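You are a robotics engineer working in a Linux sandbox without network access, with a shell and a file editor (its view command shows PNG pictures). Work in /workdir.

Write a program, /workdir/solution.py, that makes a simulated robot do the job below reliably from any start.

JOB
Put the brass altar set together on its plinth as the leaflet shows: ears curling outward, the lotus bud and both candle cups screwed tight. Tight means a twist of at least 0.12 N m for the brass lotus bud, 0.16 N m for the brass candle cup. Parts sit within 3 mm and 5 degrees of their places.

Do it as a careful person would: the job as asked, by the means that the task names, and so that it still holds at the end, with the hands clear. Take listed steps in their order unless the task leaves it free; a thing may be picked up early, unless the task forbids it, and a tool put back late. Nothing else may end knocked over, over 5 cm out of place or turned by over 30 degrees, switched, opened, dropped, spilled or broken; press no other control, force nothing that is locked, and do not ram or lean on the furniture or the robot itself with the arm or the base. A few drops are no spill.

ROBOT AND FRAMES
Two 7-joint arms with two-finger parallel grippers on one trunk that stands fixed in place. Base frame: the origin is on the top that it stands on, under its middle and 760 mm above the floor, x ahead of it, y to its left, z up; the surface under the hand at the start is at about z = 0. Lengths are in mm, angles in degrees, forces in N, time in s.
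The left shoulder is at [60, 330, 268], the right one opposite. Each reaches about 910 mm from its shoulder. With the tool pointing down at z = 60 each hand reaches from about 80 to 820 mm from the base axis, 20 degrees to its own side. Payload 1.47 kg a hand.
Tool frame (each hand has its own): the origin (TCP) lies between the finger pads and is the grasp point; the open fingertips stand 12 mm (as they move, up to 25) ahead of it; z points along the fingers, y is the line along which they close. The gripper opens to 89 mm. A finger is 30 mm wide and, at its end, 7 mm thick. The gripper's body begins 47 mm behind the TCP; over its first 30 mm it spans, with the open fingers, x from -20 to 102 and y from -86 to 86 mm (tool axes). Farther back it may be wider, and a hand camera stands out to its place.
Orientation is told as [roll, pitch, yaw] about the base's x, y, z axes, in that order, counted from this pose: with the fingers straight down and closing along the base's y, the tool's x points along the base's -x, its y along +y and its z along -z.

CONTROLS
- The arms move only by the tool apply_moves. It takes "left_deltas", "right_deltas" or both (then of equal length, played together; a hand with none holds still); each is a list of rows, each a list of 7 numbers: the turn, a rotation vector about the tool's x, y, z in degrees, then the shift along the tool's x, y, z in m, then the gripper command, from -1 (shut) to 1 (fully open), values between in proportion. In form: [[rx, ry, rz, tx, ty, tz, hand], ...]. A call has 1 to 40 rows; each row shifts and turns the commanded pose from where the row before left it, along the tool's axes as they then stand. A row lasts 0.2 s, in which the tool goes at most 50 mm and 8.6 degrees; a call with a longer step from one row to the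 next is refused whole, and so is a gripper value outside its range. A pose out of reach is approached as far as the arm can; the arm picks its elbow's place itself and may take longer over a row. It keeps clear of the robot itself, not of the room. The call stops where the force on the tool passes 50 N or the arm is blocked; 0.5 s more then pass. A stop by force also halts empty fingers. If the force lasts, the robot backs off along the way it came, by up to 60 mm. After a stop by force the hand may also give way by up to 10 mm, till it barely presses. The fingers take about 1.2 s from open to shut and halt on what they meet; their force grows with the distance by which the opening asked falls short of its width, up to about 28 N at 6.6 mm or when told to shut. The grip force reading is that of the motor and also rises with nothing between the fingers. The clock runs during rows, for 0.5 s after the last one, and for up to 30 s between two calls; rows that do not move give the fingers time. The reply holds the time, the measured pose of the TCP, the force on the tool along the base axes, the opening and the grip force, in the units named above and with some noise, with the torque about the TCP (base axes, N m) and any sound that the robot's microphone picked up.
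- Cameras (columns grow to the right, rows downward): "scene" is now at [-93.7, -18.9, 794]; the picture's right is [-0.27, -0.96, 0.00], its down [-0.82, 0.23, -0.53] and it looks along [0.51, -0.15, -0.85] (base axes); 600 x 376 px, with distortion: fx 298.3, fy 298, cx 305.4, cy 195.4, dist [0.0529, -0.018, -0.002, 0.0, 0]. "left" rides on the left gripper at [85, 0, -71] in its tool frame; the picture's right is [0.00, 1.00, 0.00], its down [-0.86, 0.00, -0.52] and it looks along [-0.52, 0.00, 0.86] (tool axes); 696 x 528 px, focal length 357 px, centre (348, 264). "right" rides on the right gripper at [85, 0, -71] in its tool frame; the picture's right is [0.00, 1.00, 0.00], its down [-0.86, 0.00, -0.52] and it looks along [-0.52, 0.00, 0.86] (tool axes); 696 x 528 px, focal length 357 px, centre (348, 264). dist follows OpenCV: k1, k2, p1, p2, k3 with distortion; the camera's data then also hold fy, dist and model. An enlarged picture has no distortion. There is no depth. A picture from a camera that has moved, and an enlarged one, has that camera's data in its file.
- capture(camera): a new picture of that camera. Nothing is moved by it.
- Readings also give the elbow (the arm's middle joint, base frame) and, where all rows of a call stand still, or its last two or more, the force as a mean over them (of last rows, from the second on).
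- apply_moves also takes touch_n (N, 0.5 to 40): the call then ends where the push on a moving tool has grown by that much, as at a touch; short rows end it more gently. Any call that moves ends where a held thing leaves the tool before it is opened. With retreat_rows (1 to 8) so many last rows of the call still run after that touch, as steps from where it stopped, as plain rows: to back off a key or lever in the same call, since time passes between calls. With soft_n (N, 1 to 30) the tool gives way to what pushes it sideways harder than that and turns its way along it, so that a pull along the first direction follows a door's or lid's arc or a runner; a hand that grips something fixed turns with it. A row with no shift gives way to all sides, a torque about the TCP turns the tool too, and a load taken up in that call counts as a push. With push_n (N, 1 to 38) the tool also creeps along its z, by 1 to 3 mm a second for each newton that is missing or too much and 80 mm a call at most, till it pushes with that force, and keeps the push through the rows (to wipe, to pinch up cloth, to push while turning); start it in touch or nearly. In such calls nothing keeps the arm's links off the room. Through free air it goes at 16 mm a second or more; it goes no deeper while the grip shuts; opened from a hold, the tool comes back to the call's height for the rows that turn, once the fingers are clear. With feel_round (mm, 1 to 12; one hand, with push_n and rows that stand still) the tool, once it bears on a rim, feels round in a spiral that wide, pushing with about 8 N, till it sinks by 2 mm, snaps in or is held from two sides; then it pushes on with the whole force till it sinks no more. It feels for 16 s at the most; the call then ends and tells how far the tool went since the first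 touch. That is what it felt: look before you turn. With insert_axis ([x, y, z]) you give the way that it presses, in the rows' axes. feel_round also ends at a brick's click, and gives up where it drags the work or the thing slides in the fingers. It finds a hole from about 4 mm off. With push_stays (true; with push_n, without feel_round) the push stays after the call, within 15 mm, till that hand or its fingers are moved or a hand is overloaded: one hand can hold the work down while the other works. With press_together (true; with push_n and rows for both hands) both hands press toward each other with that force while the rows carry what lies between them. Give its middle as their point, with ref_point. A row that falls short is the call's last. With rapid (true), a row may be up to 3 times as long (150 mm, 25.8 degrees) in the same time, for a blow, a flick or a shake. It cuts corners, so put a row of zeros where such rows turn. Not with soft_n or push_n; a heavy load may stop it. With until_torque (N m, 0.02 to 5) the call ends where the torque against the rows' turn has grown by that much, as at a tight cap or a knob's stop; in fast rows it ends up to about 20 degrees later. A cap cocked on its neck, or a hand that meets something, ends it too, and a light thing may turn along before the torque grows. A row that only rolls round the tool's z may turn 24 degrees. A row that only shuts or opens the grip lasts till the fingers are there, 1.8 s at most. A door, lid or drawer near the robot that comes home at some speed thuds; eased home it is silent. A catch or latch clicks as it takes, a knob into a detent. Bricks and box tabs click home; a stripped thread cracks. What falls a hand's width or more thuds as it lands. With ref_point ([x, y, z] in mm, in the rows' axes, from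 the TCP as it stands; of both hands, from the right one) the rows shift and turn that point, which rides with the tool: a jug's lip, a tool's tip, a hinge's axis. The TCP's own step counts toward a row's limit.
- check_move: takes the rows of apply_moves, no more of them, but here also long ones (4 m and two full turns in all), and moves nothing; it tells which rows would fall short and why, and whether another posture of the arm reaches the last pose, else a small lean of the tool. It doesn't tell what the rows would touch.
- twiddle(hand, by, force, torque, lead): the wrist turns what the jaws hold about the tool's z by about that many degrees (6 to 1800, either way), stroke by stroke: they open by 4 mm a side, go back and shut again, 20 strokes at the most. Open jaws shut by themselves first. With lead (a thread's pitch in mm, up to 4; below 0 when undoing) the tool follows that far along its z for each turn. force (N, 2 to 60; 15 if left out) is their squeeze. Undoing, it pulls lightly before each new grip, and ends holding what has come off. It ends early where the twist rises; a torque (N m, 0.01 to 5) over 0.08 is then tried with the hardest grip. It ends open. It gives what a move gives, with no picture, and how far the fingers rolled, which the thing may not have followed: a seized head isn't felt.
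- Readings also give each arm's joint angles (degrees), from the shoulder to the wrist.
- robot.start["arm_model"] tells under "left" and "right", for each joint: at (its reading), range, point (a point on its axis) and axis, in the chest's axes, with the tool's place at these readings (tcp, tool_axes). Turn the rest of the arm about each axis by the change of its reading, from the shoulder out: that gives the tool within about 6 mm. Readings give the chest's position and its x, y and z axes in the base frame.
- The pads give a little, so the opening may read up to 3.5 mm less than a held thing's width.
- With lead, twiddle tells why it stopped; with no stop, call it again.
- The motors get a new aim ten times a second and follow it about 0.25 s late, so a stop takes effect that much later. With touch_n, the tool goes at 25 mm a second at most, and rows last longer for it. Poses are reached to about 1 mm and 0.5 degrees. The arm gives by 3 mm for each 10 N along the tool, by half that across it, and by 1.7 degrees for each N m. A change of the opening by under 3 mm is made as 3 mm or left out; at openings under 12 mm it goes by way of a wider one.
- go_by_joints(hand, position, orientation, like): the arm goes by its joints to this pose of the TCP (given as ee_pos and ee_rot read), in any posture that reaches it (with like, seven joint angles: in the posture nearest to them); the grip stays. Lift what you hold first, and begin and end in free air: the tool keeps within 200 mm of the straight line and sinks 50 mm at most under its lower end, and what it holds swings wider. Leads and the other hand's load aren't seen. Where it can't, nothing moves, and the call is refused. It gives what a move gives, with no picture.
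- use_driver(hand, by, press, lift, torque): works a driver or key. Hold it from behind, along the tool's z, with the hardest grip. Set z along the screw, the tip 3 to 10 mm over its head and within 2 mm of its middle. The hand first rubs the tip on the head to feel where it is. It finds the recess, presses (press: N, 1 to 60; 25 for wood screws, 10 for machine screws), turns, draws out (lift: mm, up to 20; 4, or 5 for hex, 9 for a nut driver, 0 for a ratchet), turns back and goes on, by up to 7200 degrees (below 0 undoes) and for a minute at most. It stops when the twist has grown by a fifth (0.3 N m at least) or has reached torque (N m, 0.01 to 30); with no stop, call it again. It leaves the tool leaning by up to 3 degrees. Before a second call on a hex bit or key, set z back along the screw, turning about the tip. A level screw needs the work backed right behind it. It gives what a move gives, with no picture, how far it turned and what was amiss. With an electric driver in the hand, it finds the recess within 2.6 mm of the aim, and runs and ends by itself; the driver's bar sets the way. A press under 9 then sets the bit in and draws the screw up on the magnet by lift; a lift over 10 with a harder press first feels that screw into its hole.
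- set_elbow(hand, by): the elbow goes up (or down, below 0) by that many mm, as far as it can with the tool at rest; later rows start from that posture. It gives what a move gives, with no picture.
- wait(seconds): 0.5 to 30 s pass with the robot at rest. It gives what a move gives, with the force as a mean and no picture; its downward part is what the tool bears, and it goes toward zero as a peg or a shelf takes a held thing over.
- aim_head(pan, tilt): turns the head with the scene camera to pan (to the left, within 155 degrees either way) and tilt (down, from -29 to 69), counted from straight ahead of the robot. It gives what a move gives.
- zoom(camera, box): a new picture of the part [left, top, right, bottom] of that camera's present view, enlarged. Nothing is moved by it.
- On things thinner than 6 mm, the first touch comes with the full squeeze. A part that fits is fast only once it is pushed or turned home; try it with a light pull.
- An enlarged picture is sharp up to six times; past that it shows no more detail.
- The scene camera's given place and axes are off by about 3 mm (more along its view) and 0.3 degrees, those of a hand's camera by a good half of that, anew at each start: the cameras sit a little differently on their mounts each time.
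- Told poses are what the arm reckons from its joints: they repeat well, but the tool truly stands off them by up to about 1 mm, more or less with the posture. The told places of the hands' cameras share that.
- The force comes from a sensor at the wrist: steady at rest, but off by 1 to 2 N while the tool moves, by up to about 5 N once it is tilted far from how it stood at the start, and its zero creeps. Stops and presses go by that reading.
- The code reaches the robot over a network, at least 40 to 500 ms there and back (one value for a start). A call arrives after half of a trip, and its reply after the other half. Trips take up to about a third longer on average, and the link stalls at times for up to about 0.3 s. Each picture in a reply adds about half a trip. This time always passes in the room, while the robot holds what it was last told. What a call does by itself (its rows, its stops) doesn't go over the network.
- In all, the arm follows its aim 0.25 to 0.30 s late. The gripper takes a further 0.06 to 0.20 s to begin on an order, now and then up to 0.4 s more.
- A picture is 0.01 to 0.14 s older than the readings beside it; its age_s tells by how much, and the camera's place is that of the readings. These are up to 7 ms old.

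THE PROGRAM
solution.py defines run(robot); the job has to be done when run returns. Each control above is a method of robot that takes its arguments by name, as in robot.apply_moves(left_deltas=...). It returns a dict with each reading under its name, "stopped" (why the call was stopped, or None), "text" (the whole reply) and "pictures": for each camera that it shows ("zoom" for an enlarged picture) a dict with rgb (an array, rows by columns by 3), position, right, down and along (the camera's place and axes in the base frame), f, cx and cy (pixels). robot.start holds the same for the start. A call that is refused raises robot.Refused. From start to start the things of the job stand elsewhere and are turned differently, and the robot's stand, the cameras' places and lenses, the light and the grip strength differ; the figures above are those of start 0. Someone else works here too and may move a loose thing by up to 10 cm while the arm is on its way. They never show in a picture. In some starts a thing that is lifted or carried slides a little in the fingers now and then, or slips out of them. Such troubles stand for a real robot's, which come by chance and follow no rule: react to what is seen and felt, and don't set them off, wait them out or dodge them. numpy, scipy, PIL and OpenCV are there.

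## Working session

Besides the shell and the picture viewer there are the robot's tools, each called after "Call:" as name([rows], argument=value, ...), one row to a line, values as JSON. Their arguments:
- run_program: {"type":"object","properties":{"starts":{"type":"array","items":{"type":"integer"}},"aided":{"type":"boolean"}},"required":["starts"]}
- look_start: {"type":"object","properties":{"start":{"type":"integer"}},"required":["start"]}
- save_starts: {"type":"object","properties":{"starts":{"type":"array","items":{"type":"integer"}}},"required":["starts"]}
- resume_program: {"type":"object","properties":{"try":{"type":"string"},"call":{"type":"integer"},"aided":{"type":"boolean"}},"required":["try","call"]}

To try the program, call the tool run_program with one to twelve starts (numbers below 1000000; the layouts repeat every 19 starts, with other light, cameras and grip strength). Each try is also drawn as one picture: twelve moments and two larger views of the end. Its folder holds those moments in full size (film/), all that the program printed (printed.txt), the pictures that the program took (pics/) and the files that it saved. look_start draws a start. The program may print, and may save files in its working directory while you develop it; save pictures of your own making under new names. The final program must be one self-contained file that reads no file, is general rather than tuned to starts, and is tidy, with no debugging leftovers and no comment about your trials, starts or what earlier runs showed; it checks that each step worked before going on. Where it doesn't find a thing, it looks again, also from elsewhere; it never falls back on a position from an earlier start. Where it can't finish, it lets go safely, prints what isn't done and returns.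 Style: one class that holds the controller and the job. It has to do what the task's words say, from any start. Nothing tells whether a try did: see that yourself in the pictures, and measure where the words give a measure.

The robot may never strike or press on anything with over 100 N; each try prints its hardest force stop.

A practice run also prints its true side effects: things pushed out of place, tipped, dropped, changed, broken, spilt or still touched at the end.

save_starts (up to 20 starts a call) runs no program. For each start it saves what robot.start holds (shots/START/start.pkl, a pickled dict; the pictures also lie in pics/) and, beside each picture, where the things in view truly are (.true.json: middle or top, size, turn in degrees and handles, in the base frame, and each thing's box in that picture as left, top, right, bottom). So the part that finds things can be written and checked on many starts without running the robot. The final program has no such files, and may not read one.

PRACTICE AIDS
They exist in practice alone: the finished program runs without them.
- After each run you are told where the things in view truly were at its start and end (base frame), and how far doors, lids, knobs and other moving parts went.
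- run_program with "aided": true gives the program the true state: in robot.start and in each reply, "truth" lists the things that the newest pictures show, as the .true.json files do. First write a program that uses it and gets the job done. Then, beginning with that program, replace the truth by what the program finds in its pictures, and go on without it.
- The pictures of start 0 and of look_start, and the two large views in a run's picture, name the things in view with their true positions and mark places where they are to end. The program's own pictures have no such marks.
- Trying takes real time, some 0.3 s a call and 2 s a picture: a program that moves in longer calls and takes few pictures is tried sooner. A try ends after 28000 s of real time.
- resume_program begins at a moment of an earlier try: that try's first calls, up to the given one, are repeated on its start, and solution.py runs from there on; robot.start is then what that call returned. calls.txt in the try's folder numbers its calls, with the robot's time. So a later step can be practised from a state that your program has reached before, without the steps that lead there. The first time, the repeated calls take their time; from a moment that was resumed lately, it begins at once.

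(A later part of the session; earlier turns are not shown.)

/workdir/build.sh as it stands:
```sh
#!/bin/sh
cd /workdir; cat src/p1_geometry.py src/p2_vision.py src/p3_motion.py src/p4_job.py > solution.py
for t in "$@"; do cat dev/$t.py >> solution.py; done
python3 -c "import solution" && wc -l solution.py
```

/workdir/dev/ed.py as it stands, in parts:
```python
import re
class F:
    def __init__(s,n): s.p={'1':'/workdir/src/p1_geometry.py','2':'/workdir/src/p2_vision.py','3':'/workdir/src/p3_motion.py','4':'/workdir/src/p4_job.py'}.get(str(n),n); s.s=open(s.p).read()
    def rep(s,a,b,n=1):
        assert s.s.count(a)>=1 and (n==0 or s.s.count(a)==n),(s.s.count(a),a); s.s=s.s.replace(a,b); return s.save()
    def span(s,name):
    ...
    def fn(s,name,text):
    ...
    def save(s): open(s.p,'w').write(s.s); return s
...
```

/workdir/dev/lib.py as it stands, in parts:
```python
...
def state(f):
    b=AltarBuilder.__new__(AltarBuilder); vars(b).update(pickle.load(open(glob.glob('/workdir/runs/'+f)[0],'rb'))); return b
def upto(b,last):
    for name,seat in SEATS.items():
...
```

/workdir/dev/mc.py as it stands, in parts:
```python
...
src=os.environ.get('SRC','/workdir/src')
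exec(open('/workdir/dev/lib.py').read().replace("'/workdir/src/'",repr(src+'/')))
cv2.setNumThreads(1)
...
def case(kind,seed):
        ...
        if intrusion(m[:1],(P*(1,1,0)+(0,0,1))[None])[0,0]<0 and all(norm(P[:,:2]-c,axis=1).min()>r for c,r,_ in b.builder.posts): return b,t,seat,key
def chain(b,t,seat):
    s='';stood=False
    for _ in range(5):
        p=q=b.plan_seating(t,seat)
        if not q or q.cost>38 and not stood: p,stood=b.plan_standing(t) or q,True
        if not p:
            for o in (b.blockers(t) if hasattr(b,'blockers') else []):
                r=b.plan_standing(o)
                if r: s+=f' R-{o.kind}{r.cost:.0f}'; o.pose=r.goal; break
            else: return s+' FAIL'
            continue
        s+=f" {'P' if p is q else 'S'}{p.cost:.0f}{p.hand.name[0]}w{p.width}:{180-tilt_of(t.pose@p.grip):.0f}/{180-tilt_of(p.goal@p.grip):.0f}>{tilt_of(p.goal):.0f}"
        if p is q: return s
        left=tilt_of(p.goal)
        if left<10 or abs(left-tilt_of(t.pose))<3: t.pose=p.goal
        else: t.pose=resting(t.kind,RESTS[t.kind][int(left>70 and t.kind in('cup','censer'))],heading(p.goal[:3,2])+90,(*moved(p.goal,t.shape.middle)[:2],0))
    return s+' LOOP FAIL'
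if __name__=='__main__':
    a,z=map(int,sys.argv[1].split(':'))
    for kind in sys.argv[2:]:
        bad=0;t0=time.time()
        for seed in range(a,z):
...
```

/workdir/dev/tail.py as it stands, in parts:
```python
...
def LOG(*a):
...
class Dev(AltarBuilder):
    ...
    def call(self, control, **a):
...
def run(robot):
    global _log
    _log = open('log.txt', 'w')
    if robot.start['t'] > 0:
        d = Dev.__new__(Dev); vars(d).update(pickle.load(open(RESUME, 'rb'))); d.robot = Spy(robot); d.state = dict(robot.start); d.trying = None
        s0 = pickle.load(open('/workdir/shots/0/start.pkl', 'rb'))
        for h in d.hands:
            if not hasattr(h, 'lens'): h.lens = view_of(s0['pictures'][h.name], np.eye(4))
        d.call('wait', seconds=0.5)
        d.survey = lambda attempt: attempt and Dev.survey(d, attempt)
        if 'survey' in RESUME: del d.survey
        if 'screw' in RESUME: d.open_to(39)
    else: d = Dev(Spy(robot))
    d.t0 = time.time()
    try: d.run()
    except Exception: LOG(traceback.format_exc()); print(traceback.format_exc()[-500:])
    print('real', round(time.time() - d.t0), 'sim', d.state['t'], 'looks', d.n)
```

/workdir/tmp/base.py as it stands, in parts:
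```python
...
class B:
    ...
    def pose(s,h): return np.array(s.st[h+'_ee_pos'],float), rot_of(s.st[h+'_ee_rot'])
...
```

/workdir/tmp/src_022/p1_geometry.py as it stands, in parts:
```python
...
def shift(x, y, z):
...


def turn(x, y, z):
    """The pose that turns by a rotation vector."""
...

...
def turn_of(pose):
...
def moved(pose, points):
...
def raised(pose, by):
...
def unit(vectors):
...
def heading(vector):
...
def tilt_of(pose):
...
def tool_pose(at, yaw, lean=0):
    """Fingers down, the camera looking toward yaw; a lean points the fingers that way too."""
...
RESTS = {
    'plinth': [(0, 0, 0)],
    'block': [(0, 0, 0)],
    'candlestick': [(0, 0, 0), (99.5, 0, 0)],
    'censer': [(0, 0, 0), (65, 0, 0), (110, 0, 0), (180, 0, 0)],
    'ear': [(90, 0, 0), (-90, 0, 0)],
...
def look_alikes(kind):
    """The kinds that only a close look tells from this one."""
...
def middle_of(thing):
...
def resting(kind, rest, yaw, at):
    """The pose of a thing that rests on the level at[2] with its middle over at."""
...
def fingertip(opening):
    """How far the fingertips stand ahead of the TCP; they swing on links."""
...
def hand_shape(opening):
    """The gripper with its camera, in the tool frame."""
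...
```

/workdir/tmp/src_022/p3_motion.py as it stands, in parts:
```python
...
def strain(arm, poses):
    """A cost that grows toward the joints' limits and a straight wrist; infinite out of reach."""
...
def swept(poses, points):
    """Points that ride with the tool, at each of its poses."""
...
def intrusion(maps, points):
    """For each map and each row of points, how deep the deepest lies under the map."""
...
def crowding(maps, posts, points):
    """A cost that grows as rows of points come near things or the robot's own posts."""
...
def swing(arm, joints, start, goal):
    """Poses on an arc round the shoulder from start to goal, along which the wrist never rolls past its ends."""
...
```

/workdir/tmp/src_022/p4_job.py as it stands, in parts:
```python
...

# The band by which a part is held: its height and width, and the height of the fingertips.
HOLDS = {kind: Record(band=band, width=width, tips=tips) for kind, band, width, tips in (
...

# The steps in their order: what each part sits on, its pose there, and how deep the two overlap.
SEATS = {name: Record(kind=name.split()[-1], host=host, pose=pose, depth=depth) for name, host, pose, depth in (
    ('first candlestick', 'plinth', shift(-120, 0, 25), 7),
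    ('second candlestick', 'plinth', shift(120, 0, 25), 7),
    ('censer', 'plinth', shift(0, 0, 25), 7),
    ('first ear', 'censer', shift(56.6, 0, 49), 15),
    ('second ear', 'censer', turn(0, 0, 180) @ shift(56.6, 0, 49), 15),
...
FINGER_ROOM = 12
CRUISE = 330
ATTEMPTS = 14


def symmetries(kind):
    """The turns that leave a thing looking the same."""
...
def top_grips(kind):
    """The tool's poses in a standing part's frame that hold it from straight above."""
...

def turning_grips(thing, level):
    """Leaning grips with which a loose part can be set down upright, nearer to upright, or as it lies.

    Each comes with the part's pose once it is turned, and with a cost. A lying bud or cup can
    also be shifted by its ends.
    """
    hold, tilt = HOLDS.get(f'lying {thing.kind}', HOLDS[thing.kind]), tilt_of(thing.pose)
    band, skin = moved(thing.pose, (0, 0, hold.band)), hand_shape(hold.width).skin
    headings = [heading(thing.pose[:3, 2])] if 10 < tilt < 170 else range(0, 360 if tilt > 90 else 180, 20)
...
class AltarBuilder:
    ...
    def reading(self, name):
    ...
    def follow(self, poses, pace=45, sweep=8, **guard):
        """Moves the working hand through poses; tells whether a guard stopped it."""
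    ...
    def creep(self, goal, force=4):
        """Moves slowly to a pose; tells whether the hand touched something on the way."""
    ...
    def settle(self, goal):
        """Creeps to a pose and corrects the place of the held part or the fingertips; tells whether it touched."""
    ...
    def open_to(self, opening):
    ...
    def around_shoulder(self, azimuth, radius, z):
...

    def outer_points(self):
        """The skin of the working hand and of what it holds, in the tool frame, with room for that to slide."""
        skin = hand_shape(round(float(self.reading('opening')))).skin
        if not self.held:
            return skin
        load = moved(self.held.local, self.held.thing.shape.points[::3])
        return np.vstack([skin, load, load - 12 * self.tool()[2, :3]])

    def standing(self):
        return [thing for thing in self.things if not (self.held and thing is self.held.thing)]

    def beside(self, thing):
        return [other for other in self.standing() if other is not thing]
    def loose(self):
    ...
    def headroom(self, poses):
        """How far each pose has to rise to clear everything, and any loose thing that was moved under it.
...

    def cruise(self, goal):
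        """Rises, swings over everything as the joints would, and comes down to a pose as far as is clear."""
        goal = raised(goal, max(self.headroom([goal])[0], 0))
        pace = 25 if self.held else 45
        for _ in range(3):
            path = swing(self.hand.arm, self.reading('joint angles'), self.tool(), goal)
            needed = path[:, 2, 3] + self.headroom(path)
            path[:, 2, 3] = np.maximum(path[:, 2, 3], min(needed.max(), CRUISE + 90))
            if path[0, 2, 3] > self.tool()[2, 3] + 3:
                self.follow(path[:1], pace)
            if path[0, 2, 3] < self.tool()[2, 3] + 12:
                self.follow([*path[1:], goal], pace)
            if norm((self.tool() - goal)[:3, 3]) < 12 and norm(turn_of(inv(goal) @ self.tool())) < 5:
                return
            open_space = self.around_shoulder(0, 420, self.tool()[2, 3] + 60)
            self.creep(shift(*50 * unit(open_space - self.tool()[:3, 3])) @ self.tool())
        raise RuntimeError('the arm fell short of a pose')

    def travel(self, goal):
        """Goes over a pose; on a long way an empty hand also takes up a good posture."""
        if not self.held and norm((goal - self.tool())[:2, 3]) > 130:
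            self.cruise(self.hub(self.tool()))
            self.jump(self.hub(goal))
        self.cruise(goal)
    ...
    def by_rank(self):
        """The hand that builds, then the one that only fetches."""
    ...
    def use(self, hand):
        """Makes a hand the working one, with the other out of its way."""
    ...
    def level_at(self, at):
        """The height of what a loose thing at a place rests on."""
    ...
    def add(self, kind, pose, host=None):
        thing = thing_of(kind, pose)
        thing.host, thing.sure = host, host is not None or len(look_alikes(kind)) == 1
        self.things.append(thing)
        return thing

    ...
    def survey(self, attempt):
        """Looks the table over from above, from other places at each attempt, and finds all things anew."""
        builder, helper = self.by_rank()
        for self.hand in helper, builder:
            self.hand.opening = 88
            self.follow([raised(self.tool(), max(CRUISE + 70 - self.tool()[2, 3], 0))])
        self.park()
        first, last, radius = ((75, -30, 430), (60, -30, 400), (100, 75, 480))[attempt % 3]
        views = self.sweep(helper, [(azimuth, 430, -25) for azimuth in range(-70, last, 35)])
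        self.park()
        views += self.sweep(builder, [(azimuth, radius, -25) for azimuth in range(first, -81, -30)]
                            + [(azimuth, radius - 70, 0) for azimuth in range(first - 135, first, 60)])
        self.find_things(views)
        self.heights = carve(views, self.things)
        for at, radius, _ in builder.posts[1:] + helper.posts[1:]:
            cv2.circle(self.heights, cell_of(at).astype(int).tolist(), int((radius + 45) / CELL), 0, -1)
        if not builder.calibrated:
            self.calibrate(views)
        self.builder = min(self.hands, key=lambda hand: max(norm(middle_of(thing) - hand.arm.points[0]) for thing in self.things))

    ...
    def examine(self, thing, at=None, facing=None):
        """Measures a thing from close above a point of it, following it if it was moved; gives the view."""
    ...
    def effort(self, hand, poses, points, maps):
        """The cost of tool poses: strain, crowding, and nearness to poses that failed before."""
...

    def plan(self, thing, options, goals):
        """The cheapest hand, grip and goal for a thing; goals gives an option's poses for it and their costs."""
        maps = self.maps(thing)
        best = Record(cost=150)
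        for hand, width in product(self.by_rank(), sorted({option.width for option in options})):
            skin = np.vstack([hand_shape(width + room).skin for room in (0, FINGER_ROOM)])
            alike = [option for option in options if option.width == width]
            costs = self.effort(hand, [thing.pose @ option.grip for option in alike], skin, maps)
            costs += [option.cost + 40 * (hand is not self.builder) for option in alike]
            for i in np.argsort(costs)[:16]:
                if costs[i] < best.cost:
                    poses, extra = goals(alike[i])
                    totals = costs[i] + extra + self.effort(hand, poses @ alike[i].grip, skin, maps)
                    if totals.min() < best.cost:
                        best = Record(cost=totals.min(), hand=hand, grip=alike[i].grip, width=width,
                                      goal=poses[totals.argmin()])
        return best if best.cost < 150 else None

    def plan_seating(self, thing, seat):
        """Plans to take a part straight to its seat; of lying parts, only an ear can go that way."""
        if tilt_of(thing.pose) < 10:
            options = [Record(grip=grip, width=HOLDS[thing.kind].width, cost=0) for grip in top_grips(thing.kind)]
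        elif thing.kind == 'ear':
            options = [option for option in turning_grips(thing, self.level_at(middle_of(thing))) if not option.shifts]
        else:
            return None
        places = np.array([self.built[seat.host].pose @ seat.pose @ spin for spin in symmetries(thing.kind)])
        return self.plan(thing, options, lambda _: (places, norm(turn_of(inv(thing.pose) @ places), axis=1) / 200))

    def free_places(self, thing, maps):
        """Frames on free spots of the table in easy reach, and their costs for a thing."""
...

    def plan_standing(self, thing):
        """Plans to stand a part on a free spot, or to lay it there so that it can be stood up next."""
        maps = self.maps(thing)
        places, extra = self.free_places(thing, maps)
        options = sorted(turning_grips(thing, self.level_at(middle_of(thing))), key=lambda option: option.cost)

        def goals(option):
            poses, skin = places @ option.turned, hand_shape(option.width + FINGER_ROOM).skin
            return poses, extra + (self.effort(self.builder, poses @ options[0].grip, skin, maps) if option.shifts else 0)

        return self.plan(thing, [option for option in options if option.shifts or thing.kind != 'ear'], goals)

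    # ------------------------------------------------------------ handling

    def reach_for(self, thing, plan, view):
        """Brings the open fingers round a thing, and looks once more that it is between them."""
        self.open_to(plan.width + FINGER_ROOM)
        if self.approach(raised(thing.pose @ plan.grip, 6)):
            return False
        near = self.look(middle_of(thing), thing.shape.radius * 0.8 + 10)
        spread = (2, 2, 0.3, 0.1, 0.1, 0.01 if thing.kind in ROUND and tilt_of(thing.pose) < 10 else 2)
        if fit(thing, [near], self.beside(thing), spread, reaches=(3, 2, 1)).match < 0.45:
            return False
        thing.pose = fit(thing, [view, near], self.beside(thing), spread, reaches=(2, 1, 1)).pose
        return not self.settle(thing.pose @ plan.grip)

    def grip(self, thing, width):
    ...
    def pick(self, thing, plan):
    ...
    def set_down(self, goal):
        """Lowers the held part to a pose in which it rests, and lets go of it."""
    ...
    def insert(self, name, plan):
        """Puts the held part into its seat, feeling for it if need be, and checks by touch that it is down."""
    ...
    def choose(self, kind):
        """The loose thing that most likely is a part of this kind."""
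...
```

```bash
cd /workdir/dev && cat > e.py <<'E'
from ed import F
f=F(4)
a=f.s.index('# The band by which'); b=f.s.index('# The steps in their order')
f.s=f.s[:a]+'''def hold_of(band, width, tips, across=0, lean=66, cants=(0,)):
    """A way to hold a part: the height and width of a band of it, and the least height of the fingertips.

    The jaws may close across a lying part or along it, lean so far, and cant round the part's axis.
    """
    return Record(band=band, width=width, tips=tips, across=across, lean=lean, cants=cants)


HOLDS = {'candlestick': hold_of(103.5, 24, 79), 'censer': hold_of(85, 58, 78.5), 'ear': hold_of(36, 6, 30),
         'lid': hold_of(11, 58, 8.5), 'bud': hold_of(18, 25, 10), 'pan': hold_of(10, 58, 3.5),
         'cup': hold_of(30, 26, 21)}
LYING_HOLDS = {**HOLDS, 'ear': hold_of(38, 14, -20), 'pan': hold_of(6, 58, 0)}
SHIFTING_HOLDS = {'candlestick': [hold_of(59.5, 30, 25, lean=36, cants=(0, -25, 25))],
                  'bud': [HOLDS['bud'], hold_of(19.5, 39, 0, across=90)],
                  'cup': [HOLDS['cup'], hold_of(20, 40, 0, across=90)],
                  'ear': [hold_of(30, 14, -20, lean=0), LYING_HOLDS['ear']]}

'''+f.s[b:]; f.save()
f.fn('turning_grips','''
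def leaning_grips(thing, level, hold, left):
    """Grips with which a loose part can be taken and set down at a tilt; each has the part's pose then, and a cost."""
    tilt, band, skin = tilt_of(thing.pose), moved(thing.pose, (0, 0, hold.band)), hand_shape(hold.width).skin
    headings = [heading(thing.pose[:3, 2])] if 10 < tilt < 170 else range(0, 180 if left == tilt else 360, 20)
    offsets = np.linspace(-1, 1, 17) * np.clip(16 - 0.66 * (band[2] - level), 8, 14)
    for toward in headings:
        righting = turn(0, 0, toward) @ turn(0, left - tilt, 0) @ turn(0, 0, -toward) @ shift(*-band)
        righting = raised(righting, -moved(righting @ thing.pose, thing.shape.points)[:, 2].min())
        for yaw, lean, cant in product((toward, toward + 180), range(-hold.lean, hold.lean + 1, 6), hold.cants):
            tool = thing.pose @ turn(0, 0, cant) @ inv(thing.pose) @ tool_pose(band, yaw + hold.across, lean)
            ends = [raised(tool, -level), righting @ tool]
            if ends[1][2, 2] > -0.38:
                continue
            cost = sum(3 * (1 - end[2, 2] ** 2) for end in ends) + abs(cant) / 3 + hold.across / 9
            if hold.width < np.ptp(thing.shape.points[:, 1]) - 2:  # the tips must also clear a wider belly
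                ends.append(raised(inv(thing.pose) @ tool, 1.5 - hold.tips))
            depths = [(end[2, 3] + offsets * end[2, 0] - abs(end[2, :2]) @ (16, hold.width / 2 + 13) - 1.5)
                      / max(-end[2, 2], 0.1) for end in ends]
            depths = np.minimum(np.min(depths, 0), 14 - abs(offsets) / 10)
            grip = shift(offsets[depths.argmax()], 0, depths.max() - fingertip(hold.width))
            deep_enough = depths.max() > min(2, (band[2] - level) / 2 - 3)
            if deep_enough and swept([end @ grip for end in ends[:2]], skin)[..., 2].min() > 1:
                yield Record(grip=inv(thing.pose) @ tool @ grip, width=hold.width, turned=righting @ thing.pose,
                             cost=cost + 40 / max(depths.max(), 4))


def righting_grips(thing, level):
    """Grips that stand a part up, or tip it so far that it falls onto its foot or its side; the best come first."""
    lefts = [0] + [left for left in (25, 45, 60, 75) if left < tilt_of(thing.pose) - 70]
    options = [option for left in lefts for option in leaning_grips(thing, level, LYING_HOLDS[thing.kind], left)]
    for option in options:
        option.cost += tilt_of(option.turned) / 2
    return sorted(options, key=lambda option: option.cost)


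def shifting_grips(thing, level):
    """Grips that move a part as it stands or lies."""
    tilt = tilt_of(thing.pose)
    holds = [(HOLDS if tilt < 10 else LYING_HOLDS)[thing.kind]]
    if 10 < tilt < 170:
        holds = SHIFTING_HOLDS.get(thing.kind, holds)
    return [option for hold in holds for option in leaning_grips(thing, level, hold, tilt)]
''')
f.fn('plan','''
    def plan(self, thing, options, goals):
        """The cheapest hand, grip and goal for a thing; goals gives an option's poses for it and their costs."""
        maps = self.maps(thing)
        best = Record(cost=DEAREST)
        for hand, width in product(self.by_rank(), sorted({option.width for option in options})):
            skin = np.vstack([hand_shape(width + room).skin for room in (0, FINGER_ROOM)])
            alike = [option for option in options if option.width == width]
            taking = self.effort(hand, [thing.pose @ option.grip for option in alike], skin, maps)
            taking += 40 * (hand is not self.builder)
            costs = taking + [option.cost for option in alike]
            for i in np.argsort(costs)[:24]:
                if costs[i] < best.cost:
                    poses, extra = goals(alike[i])
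                    totals = costs[i] + extra + self.effort(hand, poses @ alike[i].grip, skin, maps)
                    if totals.min() < best.cost:
                        best = Record(cost=totals.min(), hand=hand, grip=alike[i].grip, width=width,
                                      goal=poses[totals.argmin()], awkward=taking[i] > 36)
        return best if best.cost < DEAREST else None
''')
f.rep("ATTEMPTS = 14\n","ATTEMPTS = 14\nDEAREST = 170\n")
f.fn('plan_seating','''
    def plan_seating(self, thing, seat):
        """Plans to take a part straight to its seat."""
        if tilt_of(thing.pose) < 10:
            options = [Record(grip=grip, width=HOLDS[thing.kind].width, cost=0) for grip in top_grips(thing.kind)]
        else:
            options = righting_grips(thing, self.level_at(middle_of(thing)))
        places = np.array([self.built[seat.host].pose @ seat.pose @ spin for spin in symmetries(thing.kind)])
        return self.plan(thing, options, lambda _: (places, norm(turn_of(inv(thing.pose) @ places), axis=1) / 200))
''')
f.fn('plan_standing','''
    def plan_standing(self, thing):
        """Plans to stand a part on a free spot."""
        places, extra = self.free_places(thing, self.maps(thing))
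        options = righting_grips(thing, self.level_at(middle_of(thing)))
        return self.plan(thing, options, lambda option: (places @ option.turned, extra))

    def plan_shifting(self, thing):
        """Plans to move a part to a free spot, turned so that it can be stood up there if it lies."""
        maps, level = self.maps(thing), self.level_at(middle_of(thing))
        places, extra = self.free_places(thing, maps)
        poses = places @ shift(*-middle_of(thing)[:2], -level) @ thing.pose
        if tilt_of(thing.pose) > 10:
            then = [self.effort(self.builder, poses @ option.grip, hand_shape(option.width + FINGER_ROOM).skin, maps)
                    for option in righting_grips(thing, level)[:3]]
            extra += np.min(then + [np.full(len(poses), 60)], 0)
        return self.plan(thing, shifting_grips(thing, level), lambda _: (poses, extra))

    def blockers(self, thing):
        """The loose parts round a thing, nearest first."""
        def gap(other):
            return norm(middle_of(other) - middle_of(thing)) - other.shape.radius - thing.shape.radius

        return sorted((other for other in self.loose()
                       if other.kind in HOLDS and other is not thing and not other.host and gap(other) < 60), key=gap)
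''')
f.fn('mount','''
    def take(self, thing, plan, view):
        """Picks a thing up as planned; tells whether it was still there."""
        self.trying = thing.pose @ plan.grip
        if plan.hand is not self.hand:
            self.use(plan.hand)
            self.travel(self.trying)
        if not self.reach_for(thing, plan, view):
            self.failures.append(self.trying)
            return False
        self.pick(thing, plan)
        self.trying = plan.goal @ plan.grip
        return True

    def make_room(self, thing):
        """Moves a part away from one that cannot be gripped."""
        for other in self.blockers(thing):
            view = self.examine(other)
            plan = self.plan_shifting(other)
            if plan:
                if self.take(other, plan, view):
                    self.set_down(plan.goal)
                return
        self.failures.append(shift(*middle_of(thing)))
        raise RuntimeError(f'the {thing.kind} cannot be gripped where it lies')

    def mount(self, name):
        """Brings a part to its seat, first standing it up within reach if need be."""
        seat, shifted = SEATS[name], None
        for _ in range(10):
            thing = self.choose(seat.kind)
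            self.use(self.builder)
            view = self.examine(thing)
            if thing.kind != seat.kind:
                continue
            ready = tilt_of(thing.pose) < 10 or thing.kind == 'ear'  # an ear cannot stand by itself
            plan = direct = self.plan_seating(thing, seat) if ready else self.plan_standing(thing)
            if not direct or direct.awkward and thing is not shifted:
                plan, shifted = self.plan_shifting(thing), thing
                plan = direct if not plan or plan.awkward and direct and not ready else plan
            if not plan:
                self.make_room(thing)
            elif self.take(thing, plan, view):
                if ready and plan is direct:
                    self.begun.add(name)
                    self.insert(name, plan)
                    self.open_to(plan.width + FINGER_ROOM)
                    return
                self.set_down(plan.goal)
        raise RuntimeError(f'the {seat.kind} does not stay where it can be taken')
''')
m=F('/workdir/dev/mc.py')
a=m.s.index('def chain'); b=m.s.index("if __name__")
m.s=m.s[:a]+'''def chain(b,t,seat):
    s='';shifted=False
    for _ in range(6):
        ready=tilt_of(t.pose)<10 or t.kind=='ear'
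        p=q=b.plan_seating(t,seat) if ready else b.plan_standing(t)
        if not q or q.awkward and not shifted:
            p,shifted=b.plan_shifting(t),True
            p=q if not p or p.awkward and q and not ready else p
        if not p:
            for o in b.blockers(t):
                r=b.plan_shifting(o)
                if r: s+=f' R-{o.kind}{r.cost:.0f}'; o.pose=r.goal; break
            else: return s+' FAIL'
            continue
        s+=f" {'M' if p is not q else 'P' if ready else 'S'}{p.cost:.0f}{p.hand.name[0]}{'!'*int(p.awkward)}w{p.width}:{180-tilt_of(t.pose@p.grip):.0f}/{180-tilt_of(p.goal@p.grip):.0f}>{tilt_of(p.goal):.0f}"
        if p is q and ready: return s
        left=tilt_of(p.goal)
        if left<10 or p is not q: t.pose=p.goal
        else: t.pose=resting(t.kind,RESTS[t.kind][int(left>30 and t.kind in('cup','censer'))],heading(p.goal[:3,2])+90,(*moved(p.goal,t.shape.middle)[:2],0))
    return s+' LOOP FAIL'
'''+m.s[b:]; m.save()
E
python3 e.py; (V=1 timeout 560 python3 mc.py 0:12 candlestick censer ear > ../tmp/mc1.txt 2>&1 &) ; V=1 timeout 560 python3 mc.py 0:8 bud cup lid pan > ../tmp/mc2.txt 2>&1; cat ../tmp/mc1.txt ../tmp/mc2.txt | cut -c1-150 | sed 's/0.._start/s/'
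```

```text
candlestick 0 s34 tilt0 at [ 321. -373.] r265  P4rw24:0/0>0
candlestick 1 s30 tilt100 at [ 486. -340.] r426  S15rw24:42/57>0 P0rw24:0/0>0
candlestick 2 s34 tilt100 at [ 390. -420.] r343  M9rw30:6/6>100 S10rw24:36/64>0 P0rw24:0/0>0
candlestick 3 s34 tilt100 at [ 372. -405.] r321  S15rw24:36/63>0 P0rw24:0/0>0
candlestick 4 s19 tilt0 at [ 230. -462.] r215  P10rw24:0/0>0
candlestick 5 s19 tilt100 at [ 360. -394.] r306  S18rw24:36/64>0 P0rw24:0/0>0
candlestick 6 s29 tilt0 at [ 310. -364.] r252  P6rw24:0/0>0
candlestick 7 s44 tilt100 at [ 528. -494.] r496  M7rw30:0/0>100 S10rw24:66/34>0 P0rw24:0/0>0
candlestick 8 s19 tilt100 at [ 146. -383.] r101  M44rw30:42/42>100 S11rw24:42/58>0 P0rw24:0/0>0
candlestick 9 s29 tilt100 at [ 393. -465.] r359  S38rw24:36/64>0 P0rw24:0/0>0
candlestick 10 s23 tilt100 at [198.  25.] r381  S31rw24:12/62>25 P0rw24:0/0>0
candlestick 11 s23 tilt100 at [ 327. -332.] r267  M36rw30:37/37>100 S12rw24:48/51>0 P0rw24:0/0>0
== candlestick 0 of 12 1.2s
censer 0 s34 tilt0 at [ 200. -157.] r222  P10rw58:0/0>0
censer 1 s30 tilt0 at [ 380. -269.] r326  P1rw58:0/0>0
censer 2 s34 tilt65 at [ 186. -203.] r179  S31rw58:30/35>0 P1rw58:0/0>0
censer 3 s34 tilt0 at [ 130. -157.] r186  M18rw58:30/30>0 P1rw58:0/0>0
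censer 4 s19 tilt0 at [ 248. -164.] r251  P6rw58:0/0>0
censer 5 s19 tilt65 at [202. -96.] r274  M35rw58:66/66>65 S10rw58:66/1>0 P0rw58:0/0>0
censer 6 s29 tilt110 at [ 242. -203.] r222  M73rw58:30/30>110 M65rw58:30/30>110 M65rw58:30/30>110 M65rw58:30/30>110 M65rw58:30/30>110 M65rw58:
bud 0 s37 tilt0 at [ 514. -258.] r460  P6rw25:0/0>0
bud 1 s31 tilt90 at [426.   6.] r497  FAIL
bud 2 s37 tilt90 at [ 499. -306.] r439  S13rw25:66/24>0 P6rw25:0/0>0
bud 3 s23 tilt90 at [ 498. -398.] r444  S18rw25:24/66>0 P6rw25:0/0>0
bud 4 s19 tilt0 at [ 428. -291.] r370  P6rw25:0/0>0
bud 5 s19 tilt90 at [ 341. -182.] r318  S24rw25:36/54>0 P6rw25:0/0>0
bud 6 s30 tilt90 at [ 363. -363.] r304  S17rw25:60/30>0 P9rw25:0/0>0
bud 7 s44 tilt90 at [ 526. -392.] r470  S11rw25:66/24>0 P6rw25:0/0>0
== bud 1 of 8 0.7s
cup 0 s37 tilt180 at [ 277. -123.] r300  S59rw26:66/39>75 S19rw26:18/65>0 P5rw26:0/0>0
cup 1 s31 tilt83 at [409.  32.] r503  M38rw40:24/24>83 S7rw26:36/47>0 P2rw26:0/0>0
cup 2 s37 tilt83 at [ 425. -183.] r393  S8rw26:42/41>0 P2rw26:0/0>0
cup 3 s37 tilt83 at [ 440. -234.] r392  S9rw26:36/47>0 P2rw26:0/0>0
cup 4 s23 tilt180 at [ 596. -377.] r538  S53rw26:66/39>75 S7rw26:36/47>0 P2rw26:0/0>0
cup 5 s19 tilt83 at [ 243. -230.] r208  S16rw26:42/41>0 P5rw26:0/0>0
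cup 6 s31 tilt83 at [ 510. -315.] r451  S8rw26:42/41>0 P2rw26:0/0>0
cup 7 s44 tilt180 at [ 472. -432.] r424  S55rw26:66/39>75 S8rw26:42/41>0 P2rw26:0/0>0
== cup 0 of 8 1.3s
lid 0 s37 tilt0 at [ 320. -221.] r282  P20rw58:0/0>0
lid 1 s30 tilt0 at [ 243. -206.] r221  M9rw58:30/30>0 P19rw58:0/0>0
lid 2 s23 tilt137 at [ 219. -300.] r161  M13rw58:42/42>137 S32rw58:54/38>45 P16rw58:0/0>0
lid 3 s23 tilt137 at [ 232. -360.] r175  S46rw58:36/41>60 P17rw58:0/0>0
lid 4 s19 tilt137 at [ 536. -327.] r476  S41rw58:18/59>60 P16rw58:0/0>0
lid 5 s33 tilt137 at [ 175. -383.] r127  S52rw58:42/50>45 P16rw58:0/0>0
lid 6 s29 tilt0 at [ 259. -513.] r270  P21rw58:0/0>0
lid 7 s44 tilt137 at [ 532. -444.] r485  S30rw58:42/50>45 P16rw58:0/0>0
== lid 0 of 8 1.1s
pan 0 s37 tilt0 at [ 217. -200.] r204  M10rw58:30/30>0 P11rw58:0/0>0
pan 1 s31 tilt180 at [392.  24.] r485  FAIL
pan 2 s37 tilt180 at [ 297. -292.] r240  S63rw58:66/39>75 P5rw58:0/0>0
pan 3 s37 tilt0 at [ 178. -328.] r118  M29rw58:36/36>0 P5rw58:0/0>0
pan 4 s23 tilt180 at [ 463. -357.] r404  S53rw58:66/39>75 P2rw58:0/0>0
pan 5 s19 tilt180 at [ 395. -213.] r355  S64rw58:66/39>75 P3rw58:0/0>0
pan 6 s31 tilt0 at [ 473. -331.] r413  P2rw58:0/0>0
pan 7 s44 tilt180 at [ 458. -467.] r420  S53rw58:66/39>75 P2rw58:0/0>0
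== pan 1 of 8 0.9s
```

```bash
cd /workdir/dev && pkill -f mc.py; python3 - <<'E'
from ed import F
F(4).rep("LYING_HOLDS = {**HOLDS, 'ear'","LYING_HOLDS = {**HOLDS, 'censer': hold_of(89, 58, 77.5), 'ear'")
E
(V=1 timeout 560 python3 mc.py 0:12 ear > ../tmp/mc1.txt 2>&1; timeout 400 python3 mc.py 0:40 censer candlestick lid >> ../tmp/mc1.txt 2>&1 ) & timeout 560 python3 mc.py 0:60 bud cup pan > ../tmp/mc2.txt 2>&1; wait; cat ../tmp/mc1.txt ../tmp/mc2.txt | cut -c1-150 | sed 's/0.._start/s/'
```

```text
ear 0 s23 tilt90 at [ 266. -114.] r298  M22rw14:0/0>90 P56rw14:66/24>0
ear 1 s29 tilt90 at [200. -63.] r301  M169r!w14:0/0>90 P39rw14:66/24>0
ear 2 s23 tilt90 at [285. 197.] r573  M20rw14:0/0>90 M11rw14:0/0>90 M11rw14:0/0>90 M11rw14:0/0>90 M11rw14:0/0>90 M11rw14:0/0>90 LOOP FAIL
ear 3 s23 tilt90 at [233.  86.] r451  M33rw14:0/0>90 P46rw14:66/24>0
ear 4 s19 tilt90 at [ 222. -116.] r269  M19rw14:18/18>90 M10rw14:0/0>90 M10rw14:0/0>90 M10rw14:0/0>90 M10rw14:0/0>90 M10rw14:0/0>90 LOOP FAIL
ear 5 s33 tilt90 at [212.   3.] r367  P143rw14:54/36>0
ear 6 s29 tilt90 at [158. -61.] r286  M25rw14:0/0>90 M13rw14:0/0>90 M13rw14:0/0>90 M13rw14:0/0>90 M13rw14:0/0>90 M13rw14:0/0>90 LOOP FAIL
ear 7 s44 tilt90 at [ 505. -516.] r482  P91rw14:54/36>0
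ear 8 s19 tilt90 at [165.  51.] r395  M20rw14:0/0>90 M10rw14:0/0>90 M10rw14:0/0>90 M10rw14:0/0>90 M10rw14:0/0>90 M10rw14:0/0>90 LOOP FAIL
ear 9 s28 tilt90 at [130.  55.] r391  M21rw14:0/0>90 M12rw14:0/0>90 M12rw14:0/0>90 M12rw14:0/0>90 M12rw14:0/0>90 M12rw14:0/0>90 LOOP FAIL
ear 10 s19 tilt90 at [154. -18.] r326  M22rw14:18/18>90 M11rw14:0/0>90 M11rw14:0/0>90 M11rw14:0/0>90 M11rw14:0/0>90 M11rw14:0/0>90 LOOP FAIL
ear 11 s22 tilt90 at [ 242. -214.] r216  FAIL
== ear 7 of 12 5.7s
censer 10 s23 tilt180 at [ 294. -172.] r282  M75rw58:18/18>180 M71rw58:0/0>180 M71rw58:0/0>180 M71rw58:0/0>180 M71rw58:0/0>180 M71rw58:0/0>180
censer 13 s37 tilt180 at [ 442. -415.] r391  M72rw58:0/0>180 M71rw58:0/0>180 M71rw58:0/0>180 M71rw58:0/0>180 M71rw58:0/0>180 M71rw58:0/0>180 L
censer 26 s34 tilt180 at [ 159. -199.] r164  M86rw58:18/18>180 M71rw58:0/0>180 M71rw58:0/0>180 M71rw58:0/0>180 M71rw58:0/0>180 M71rw58:0/0>180
== censer 3 of 40 2.1s
== candlestick 0 of 40 1.1s
lid 9 s29 tilt137 at [ 168. -615.] r305  FAIL
lid 14 s22 tilt137 at [  59. -227.] r103  FAIL
== lid 2 of 40 0.9s
bud 1 s31 tilt90 at [426.   6.] r497  FAIL
bud 41 s19 tilt90 at [497. -94.] r497  FAIL
== bud 2 of 60 1.0s
== cup 0 of 60 1.1s
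pan 1 s31 tilt180 at [392.  24.] r485  FAIL
== pan 1 of 60 0.9s
```

```bash
cd /workdir/dev && cat > t.py <<'E'
from mc import *
for seed in range(12):
    b,t,seat,key=case('ear',seed); maps=b.maps(t); O=righting_grips(t,0); g=b.built['censer'].pose@seat.pose
    skin=np.vstack([hand_shape(14+r).skin for r in (0,12)]); P=np.array([g@o.grip for o in O])
    away=P[0][:2,2]@unit((g[:2,3]-b.builder.arm.points[0,:2]))
    if seed==0: print([(round(180-tilt_of(p)),round(p[2,0],1),round(o.cost,1)) for p,o in zip(P,O)])
    print(key[0][-2:],key[1][:3],'r',round(norm(g[:2,3]-b.builder.arm.points[0,:2])),'out' if away>0 else 'in ',strain(b.builder.arm,P).round(),crowding(maps,b.builder.posts,swept(P,skin)).round())
E
python3 t.py | tr -s ' ' | tr -d .
```

```text
[(24, npfloat64(-04), npfloat64(130)), (30, npfloat64(-05), npfloat64(130)), (36, npfloat64(-06), npfloat64(130)), (42, npfloat64(-07), npfloat64(130)), (66, npfloat64(09), npfloat64(130)), (60, npfloat64(09), npfloat64(130)), (54, npfloat64(08), npfloat64(130))]
23 sec r 410 out [10 15 19 24 inf 27 21] [ 16 48 60 92 136 125 115]
29 sec r 380 out [ 5 8 12 17 25 24 22] [ 16 16 64 92 132 125 115]
23 sec r 410 in [ 0 0 0 0 12 11 11] [ 851 932 1013 1093 1054 979 889]
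23 fir r 411 out [ 9 14 18 23 inf 27 21] [ 16 49 61 93 137 125 116]
19 fir r 395 in [ 0 0 0 0 12 12 12] [ 795 879 963 1048 1026 944 862]
33 fir r 393 out [20 26 30 inf inf inf inf] [ 53 48 79 92 143 132 119]
29 fir r 337 in [ 0 0 0 0 11 11 11] [581 771 906 996 907 820 692]
44 fir r 281 in [0 0 0 0 4 5 3] [ 16 49 61 93 125 133 116]
19 fir r 395 in [ 0 0 0 0 12 12 12] [ 795 879 963 1048 1026 944 862]
28 sec r 419 in [ 0 0 0 0 11 9 9] [ 850 931 1012 1092 1093 1027 960]
19 sec r 423 in [0 0 0 0 6 6 6] [ 734 907 989 1051 1013 928 844]
22 sec r 310 out [inf inf inf inf inf inf inf] [ 16 60 103 inf inf inf 48]
```

```bash
cd /workdir/dev && cat > e.py <<'E'
from ed import F
f=F(4)
f.fn('righting_grips','''
def righting_grips(thing, level, tilts=None):
    """Grips that stand a part up, or tip it so far that it falls onto its foot or its side; the best come first."""
    tilts = tilts or [0] + [left for left in (25, 45, 60, 75) if left < tilt_of(thing.pose) - 70]
    options = [option for left in tilts for option in leaning_grips(thing, level, LYING_HOLDS[thing.kind], left)]
    for option in options:
        option.cost += tilt_of(option.turned) / 2
    return sorted(options, key=lambda option: option.cost)
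''')
f.fn('plan_standing','''
    def plan_standing(self, thing, tilts=None):
        """Plans to stand a part on a free spot."""
        places, extra = self.free_places(thing, self.maps(thing))
        options = righting_grips(thing, self.level_at(middle_of(thing)), tilts)
        return self.plan(thing, options, lambda option: (places @ option.turned, extra))
''')
f.rep('''    def blockers(self''','''    def plan_next(self, thing, seat):
        """The next move of a part, and whether it leads to its seat: a part may be shifted and stood up first."""
        lying = tilt_of(thing.pose) > 10
        ready = not lying or thing.kind == 'ear'  # an ear cannot stand by itself
        direct = self.plan_seating(thing, seat) if ready else self.plan_standing(thing)
        if direct and (thing.shifted or not direct.awkward) or thing.host:
            return direct, ready
        if thing.kind == 'ear' and thing.shifted:  # with its other face up, the hand leans the other way at the seat
            thing.shifted = False
            return self.plan_standing(thing, [-30]), False
        shifting = self.plan_shifting(thing)
        if not shifting or direct and lying and shifting.awkward:
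            return direct, ready
        thing.shifted = True
        return shifting, False

    def blockers(self''')
f.rep("thing.host, thing.sure = host, host is not None or len(look_alikes(kind)) == 1","thing.host, thing.sure, thing.shifted = host, host is not None or len(look_alikes(kind)) == 1, False")
f.fn('mount','''
    def mount(self, name):
        """Brings a part to its seat, first standing it up within reach if need be."""
        seat = SEATS[name]
        for _ in range(10):
            thing = self.choose(seat.kind)
            self.use(self.builder)
            view = self.examine(thing)
            if thing.kind != seat.kind:
                continue
            plan, to_seat = self.plan_next(thing, seat)
            if not plan:
                self.make_room(thing)
            elif self.take(thing, plan, view):
                if to_seat:
                    self.begun.add(name)
                    self.insert(name, plan)
                    self.open_to(plan.width + FINGER_ROOM)
                    return
                self.set_down(plan.goal)
        raise RuntimeError(f'the {seat.kind} does not stay where it can be taken')
''')
f.rep("((75, -30, 430), (60, -30, 400), (100, 75, 480))","((75, -30, 430), (60, -30, 400), (80, 75, 480))")
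f.fn('outer_points','''
    def outer_points(self):
        """The skin of the working hand and of what it holds, in the tool frame, with room for that to sag."""
        skin = hand_shape(round(float(self.reading('opening')))).skin
        if not self.held:
            return skin
        load, up = moved(self.held.local, self.held.thing.shape.points[::3]), self.tool()[2, :3]
        arms, sag = load - (0, 0, 15), 12
        if tilt_of(self.tool() @ self.held.local) > 30:  # a lying part may swing down between the pads
            sag += norm(arms, axis=1).max() + (arms @ up).min()
        return np.vstack([skin, load, load - sag * up])
''')
f.rep('''            needed = path[:, 2, 3] + self.headroom(path)
            path[:, 2, 3] = np.maximum(path[:, 2, 3], min(needed.max(), CRUISE + 90))
''','''            needed = np.minimum(ndimage.maximum_filter1d(path[:, 2, 3] + self.headroom(path), 3), CRUISE + 90)
            if self.held:  # a part is lifted no sooner than it has to be
                path[:, 2, 3] = np.maximum.accumulate(np.maximum(needed, path[:, 2, 3].min()))
            else:
                path[:, 2, 3] = np.maximum(path[:, 2, 3], needed.max())
''')
f.rep('''        return not self.settle(thing.pose @ plan.grip)
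''','''        if middle_of(thing)[2] - self.level_at(middle_of(thing)) > 5:
            return not self.settle(thing.pose @ plan.grip)
        if not self.settle(raised(thing.pose @ plan.grip, 2)):  # a flat thing is taken right at the table top
            self.creep(raised(self.tool(), -8), 3)
        self.follow([raised(self.tool(), 0.7)])
        return (self.tool() - thing.pose @ plan.grip)[2, 3] < 2
''')
m=F('/workdir/dev/mc.py')
a=m.s.index('        ready=tilt_of'); b=m.s.index("        if not p:")
m.s=m.s[:a]+"        p,ready=b.plan_next(t,seat); q=p if ready or p and abs(tilt_of(p.goal)-tilt_of(t.pose))>3 else None\n"+m.s[b:]
m.rep("        else: t.pose=resting","        elif t.kind=='ear': t.pose=resting('ear',RESTS['ear'][int(t.pose[2,1]>0)],heading(p.goal[:3,2])+(-90 if t.pose[2,1]>0 else 90),(*moved(p.goal,t.shape.middle)[:2],0))\n        else: t.pose=resting")
E
python3 e.py; (V=1 timeout 560 python3 mc.py 0:15 ear > ../tmp/mc1.txt 2>&1 ) & V=1 timeout 560 python3 mc.py 15:30 ear > ../tmp/mc2.txt 2>&1; wait; cat ../tmp/mc1.txt ../tmp/mc2.txt | cut -c1-170 | sed 's/0.._start/s/; s/w14//g'
```

```text
Traceback (most recent call last):
  File "/workdir/dev/mc.py", line 49, in <module>
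    s=chain(b,t,seat); bad+='FAIL' in s
  File "/workdir/dev/mc.py", line 27, in chain
    p,ready=b.plan_next(t,seat); q=p if ready or p and abs(tilt_of(p.goal)-tilt_of(t.pose))>3 else None
            ~~~~~~~~~~~^^^^^^^^
  File "<string>", line 1315, in plan_next
AttributeError: 'types.SimpleNamespace' object has no attribute 'shifted'
Traceback (most recent call last):
  File "/workdir/dev/mc.py", line 49, in <module>
    s=chain(b,t,seat); bad+='FAIL' in s
  File "/workdir/dev/mc.py", line 27, in chain
    p,ready=b.plan_next(t,seat); q=p if ready or p and abs(tilt_of(p.goal)-tilt_of(t.pose))>3 else None
            ~~~~~~~~~~~^^^^^^^^
  File "<string>", line 1313, in plan_next
AttributeError: 'types.SimpleNamespace' object has no attribute 'shifted'
```

```bash
cd /workdir/dev && cat > e.py <<'E'
from ed import F
f=F(4)
f.fn('cruise','''
    def cruise(self, goal):
        """Rises, swings over everything as the joints would, and comes down to a pose as far as is clear."""
        goal = raised(goal, max(self.headroom([goal])[0], 0))
        pace = 25 if self.held else 45
        for _ in range(3):
            path = swing(self.hand.arm, self.reading('joint angles'), self.tool(), goal)
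            heights = path[:, 2, 3]
            needed = np.minimum(ndimage.maximum_filter1d(heights + self.headroom(path), 3), CRUISE + 90)
            if self.held:  # a part is carried no higher than it has to be
                heights[:] = np.maximum(np.minimum(heights, heights[0]), np.maximum.accumulate(needed))
            else:
                heights[:] = np.maximum(heights, needed.max())
            if heights[0] > self.tool()[2, 3] + 3:
                self.follow(path[:1], pace)
            if heights[0] < self.tool()[2, 3] + 12:
                self.follow([*path[1:], goal], pace)
            if norm((self.tool() - goal)[:3, 3]) < 12 and norm(turn_of(inv(goal) @ self.tool())) < 5:
                return
            open_space = self.around_shoulder(0, 420, self.tool()[2, 3] + 60)
            self.creep(shift(*50 * unit(open_space - self.tool()[:3, 3])) @ self.tool())
        raise RuntimeError('the arm fell short of a pose')
''')
F('/workdir/dev/lib.py').rep("'rb'))); return b\ndef upto","'rb')))\n    for t in b.things: t.shifted=False\n    return b\ndef upto")
F('/workdir/dev/tail.py').rep("        d.call('wait', seconds=0.5)\n","        for t in d.things: t.shifted = False\n        d.call('wait', seconds=0.5)\n")
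E
python3 e.py; (V=1 timeout 560 python3 mc.py 0:15 ear > ../tmp/mc1.txt 2>&1 ) & V=1 timeout 560 python3 mc.py 15:30 ear > ../tmp/mc2.txt 2>&1; wait; cat ../tmp/mc1.txt ../tmp/mc2.txt | cut -c1-170 | sed 's/0.._start/s/; s/w14//g'
```

```text
ear 0 s23 tilt90 at [ 266. -114.] r298  M22r:0/0>90 P56r:66/24>0
ear 1 s29 tilt90 at [200. -63.] r301  M169r!:0/0>90 P39r:66/24>0
ear 2 s23 tilt90 at [285. 197.] r573  M20r:0/0>90 FAIL
ear 3 s23 tilt90 at [233.  86.] r451  M33r:0/0>90 P46r:66/24>0
ear 4 s19 tilt90 at [ 222. -116.] r269  M19r:18/18>90 R-lid5 M10r:0/0>90 R-pan7 M10r:0/0>90 FAIL
ear 5 s33 tilt90 at [212.   3.] r367  P143r:54/36>0
ear 6 s29 tilt90 at [158. -61.] r286  M25r:0/0>90 R-pan5 M13r:0/0>90 R-pan5 M13r:0/0>90 R-pan5 LOOP FAIL
ear 7 s44 tilt90 at [ 505. -516.] r482  P91r:54/36>0
ear 8 s19 tilt90 at [165.  51.] r395  M20r:0/0>90 R-lid5 M10r:0/0>90 R-pan7 M10r:0/0>90 FAIL
ear 9 s28 tilt90 at [130.  55.] r391  M21r:0/0>90 FAIL
ear 10 s19 tilt90 at [154. -18.] r326  M22r:18/18>90 R-lid5 M11r:0/0>90 R-pan7 M11r:0/0>90 FAIL
ear 11 s22 tilt90 at [ 242. -214.] r216  FAIL
ear 12 s31 tilt90 at [130. -98.] r243  P103r:60/30>0
ear 13 s37 tilt90 at [ 510. -620.] r535  P132r:36/54>0
ear 14 s23 tilt90 at [167.  46.] r391  P50r:66/24>0
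== ear 7 of 15 3.4s
ear 15 s44 tilt90 at [ 495. -715.] r581  P122r:48/42>0
ear 16 s30 tilt90 at [210.  80.] r437  M20r:6/6>90 FAIL
ear 17 s19 tilt90 at [166.  21.] r367  M18r:0/0>90 P86r:60/30>0
ear 18 s37 tilt90 at [ 543. -553.] r532  M17r:0/0>90 FAIL
ear 19 s31 tilt90 at [144. -44.] r298  M23r:30/30>90 FAIL
ear 20 s37 tilt90 at [ 626. -524.] r598  P71r:60/30>0
ear 21 s27 tilt90 at [105. -48.] r286  M23r:30/30>90 FAIL
ear 22 s19 tilt90 at [296. 160.] r544  M49r:36/36>90 R-cup10 M12r:0/0>90 FAIL
ear 23 s21 tilt90 at [240.  53.] r423  M18r:0/0>90 P40r:60/30>0
ear 24 s28 tilt90 at [183.  31.] r382  P163r:36/54>0
ear 25 s30 tilt90 at [101.  -3.] r329  M45r:0/0>90 R-cup6 M12r:0/0>90 FAIL
ear 26 s37 tilt90 at [ 687. -554.] r666  M13r:0/0>90 P30r:66/24>0
ear 27 s21 tilt90 at [252. 165.] r531  M17r:0/0>90 P63r:66/24>0
ear 28 s33 tilt90 at [238. 149.] r511  M25r:12/12>90 P101r:60/30>0
ear 29 s44 tilt90 at [ 510. -477.] r473  P85r:54/36>0
== ear 6 of 15 1.9s
```

```bash
cd /workdir/dev && sed -i 's/plan_standing(thing, \[-30\])/plan_standing(thing, [-14])/' ../src/p4_job.py;  (V=1 timeout 560 python3 mc.py 0:15 ear > ../tmp/mc1.txt 2>&1 ) & V=1 timeout 560 python3 mc.py 15:30 ear > ../tmp/mc2.txt 2>&1; wait; cat ../tmp/mc1.txt ../tmp/mc2.txt | grep -E "FAIL| S[0-9]|==" | cut -c1-170 | sed 's/0.._start/s/; s/w14//g'; cd ..; ls runs/022_start37/mount* runs/022_start19/mount* runs/022_start23/mount* | tr '\n' ' ' | sed 's/runs.022_start//g; s/mount_//g;s/.pkl//g'; grep -n "^>mount" runs/022_start37/log.txt | tr '\n' ' '; cat dev/resume.py
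```

```text
ear 2 s23 tilt90 at [285. 197.] r573  M20r:0/0>90 S26r:60/44>14 P133r:48/42>0
ear 4 s19 tilt90 at [ 222. -116.] r269  M19r:18/18>90 S31r:60/44>14 P50r:66/24>0
ear 6 s29 tilt90 at [158. -61.] r286  M25r:0/0>90 S26r:60/44>14 P62r:66/24>0
ear 8 s19 tilt90 at [165.  51.] r395  M20r:0/0>90 S31r:60/44>14 P50r:66/24>0
ear 9 s28 tilt90 at [130.  55.] r391  M21r:0/0>90 S53r:66/38>14 P82r:60/30>0
ear 10 s19 tilt90 at [154. -18.] r326  M22r:18/18>90 S31r:60/44>14 P38r:66/24>0
ear 11 s22 tilt90 at [ 242. -214.] r216  FAIL
== ear 1 of 15 1.1s
ear 16 s30 tilt90 at [210.  80.] r437  M20r:6/6>90 S26r:60/44>14 P39r:66/24>0
ear 18 s37 tilt90 at [ 543. -553.] r532  M17r:0/0>90 S23r:60/44>14 P30r:60/30>0
ear 19 s31 tilt90 at [144. -44.] r298  M23r:30/30>90 S35r:60/44>14 P60r:66/24>0
ear 21 s27 tilt90 at [105. -48.] r286  M23r:30/30>90 S92r!:60/44>14 P71r:66/24>0
ear 22 s19 tilt90 at [296. 160.] r544  M49r:36/36>90 S24r:60/44>14 P37r:66/24>0
ear 25 s30 tilt90 at [101.  -3.] r329  M45r:0/0>90 S25r:60/44>14 P45r:66/24>0
== ear 0 of 15 1.2s
19/130 19/153 19/178 19/206 19/230 19/287 19/337 19/359 19/41 19/502 19/550 19/573 19/596 19/695 19/83 23/111 23/147 23/194 23/221 23/277 23/318 23/363 23/386 23/42 23/500 23/524 23/551 23/616 23/718 23/88 37/123 37/150 37/173 37/220 37/246 37/356 37/401 37/41 37/454 37/498 37/525 37/591 37/67 37/686 37/95 46:>mount first candlestick real=117 87:>mount second candlestick real=156 130:>mount censer real=200 173:>mount first ear real=243 215:>mount second ear real=297 253:>mount lid real=346 322:>mount lid real=439 363:>mount bud real=485 516:>mount first pan real=743 587:>mount second pan real=828 658:>mount second pan real=919 720:>mount second pan real=1004 762:>mount first cup real=1064 860:>mount first cup real=1187 994:>mount second cup real=1457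 RESUME='/workdir/runs/016_start0/screw_248.pkl'; ATTEMPTS=1
```

```bash
cd /workdir && cat > dev/faults.py <<'E'

ATTEMPTS = 10
_pick = Dev.pick
def pick(self, thing, plan):
    if not hasattr(self, 'rng'): self.rng = np.random.default_rng(int(abs(self.robot.start['pictures']['scene']['f']) * 1000) + SEED); self.drops = []
    upright = tilt_of(thing.pose) < 10
    _pick(self, thing, plan)
    if upright and len(self.drops) < MOST and thing.kind not in self.drops and self.rng.random() < CHANCE.get(thing.kind, 0.15):
        rng, maps = self.rng, self.maps()
        for _ in range(200):
            at = moved(shift(*self.tool()[:3, 3]) @ turn(0, 0, rng.uniform(0, 360)), (rng.uniform(30, 130), 0, 0))
            lean = moved(turn(0, 0, rng.uniform(0, 360)), (rng.uniform(*dict(candlestick=(20, 45), ear=(0, 30)).get(thing.kind, (50, 70))), 0, 0))
            goal = shift(*at) @ turn(*lean) @ shift(*-self.tool()[:3, 3]) @ self.tool()
            goal = raised(goal, max(self.headroom([goal])[0], 0) + dict(pan=60, lid=50).get(thing.kind, 0))
            P = moved(goal @ self.held.local, thing.shape.points)
            if intrusion(maps[2:3], (P * (1, 1, 0) + (0, 0, 1))[None])[0, 0] < 0 and P[:, 2].min() < 170 and self.effort(self.hand, [goal], self.outer_points(), maps)[0] < 20: break
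        else: return
        self.drops.append(thing.kind)
        self.cruise(goal)
        LOG('    SLID INJECT', thing.kind, self.tool()[:3, 3])
        self.open_to(self.held.width + 28); self.open_to(0)
Dev.pick = pick
SEED = 1; MOST = 4; CHANCE = dict(candlestick=.3, censer=.5, ear=.7, lid=.5, pan=.6, bud=.2, cup=.2)
E
./build.sh tail faults
```

```text
1754 solution.py
```

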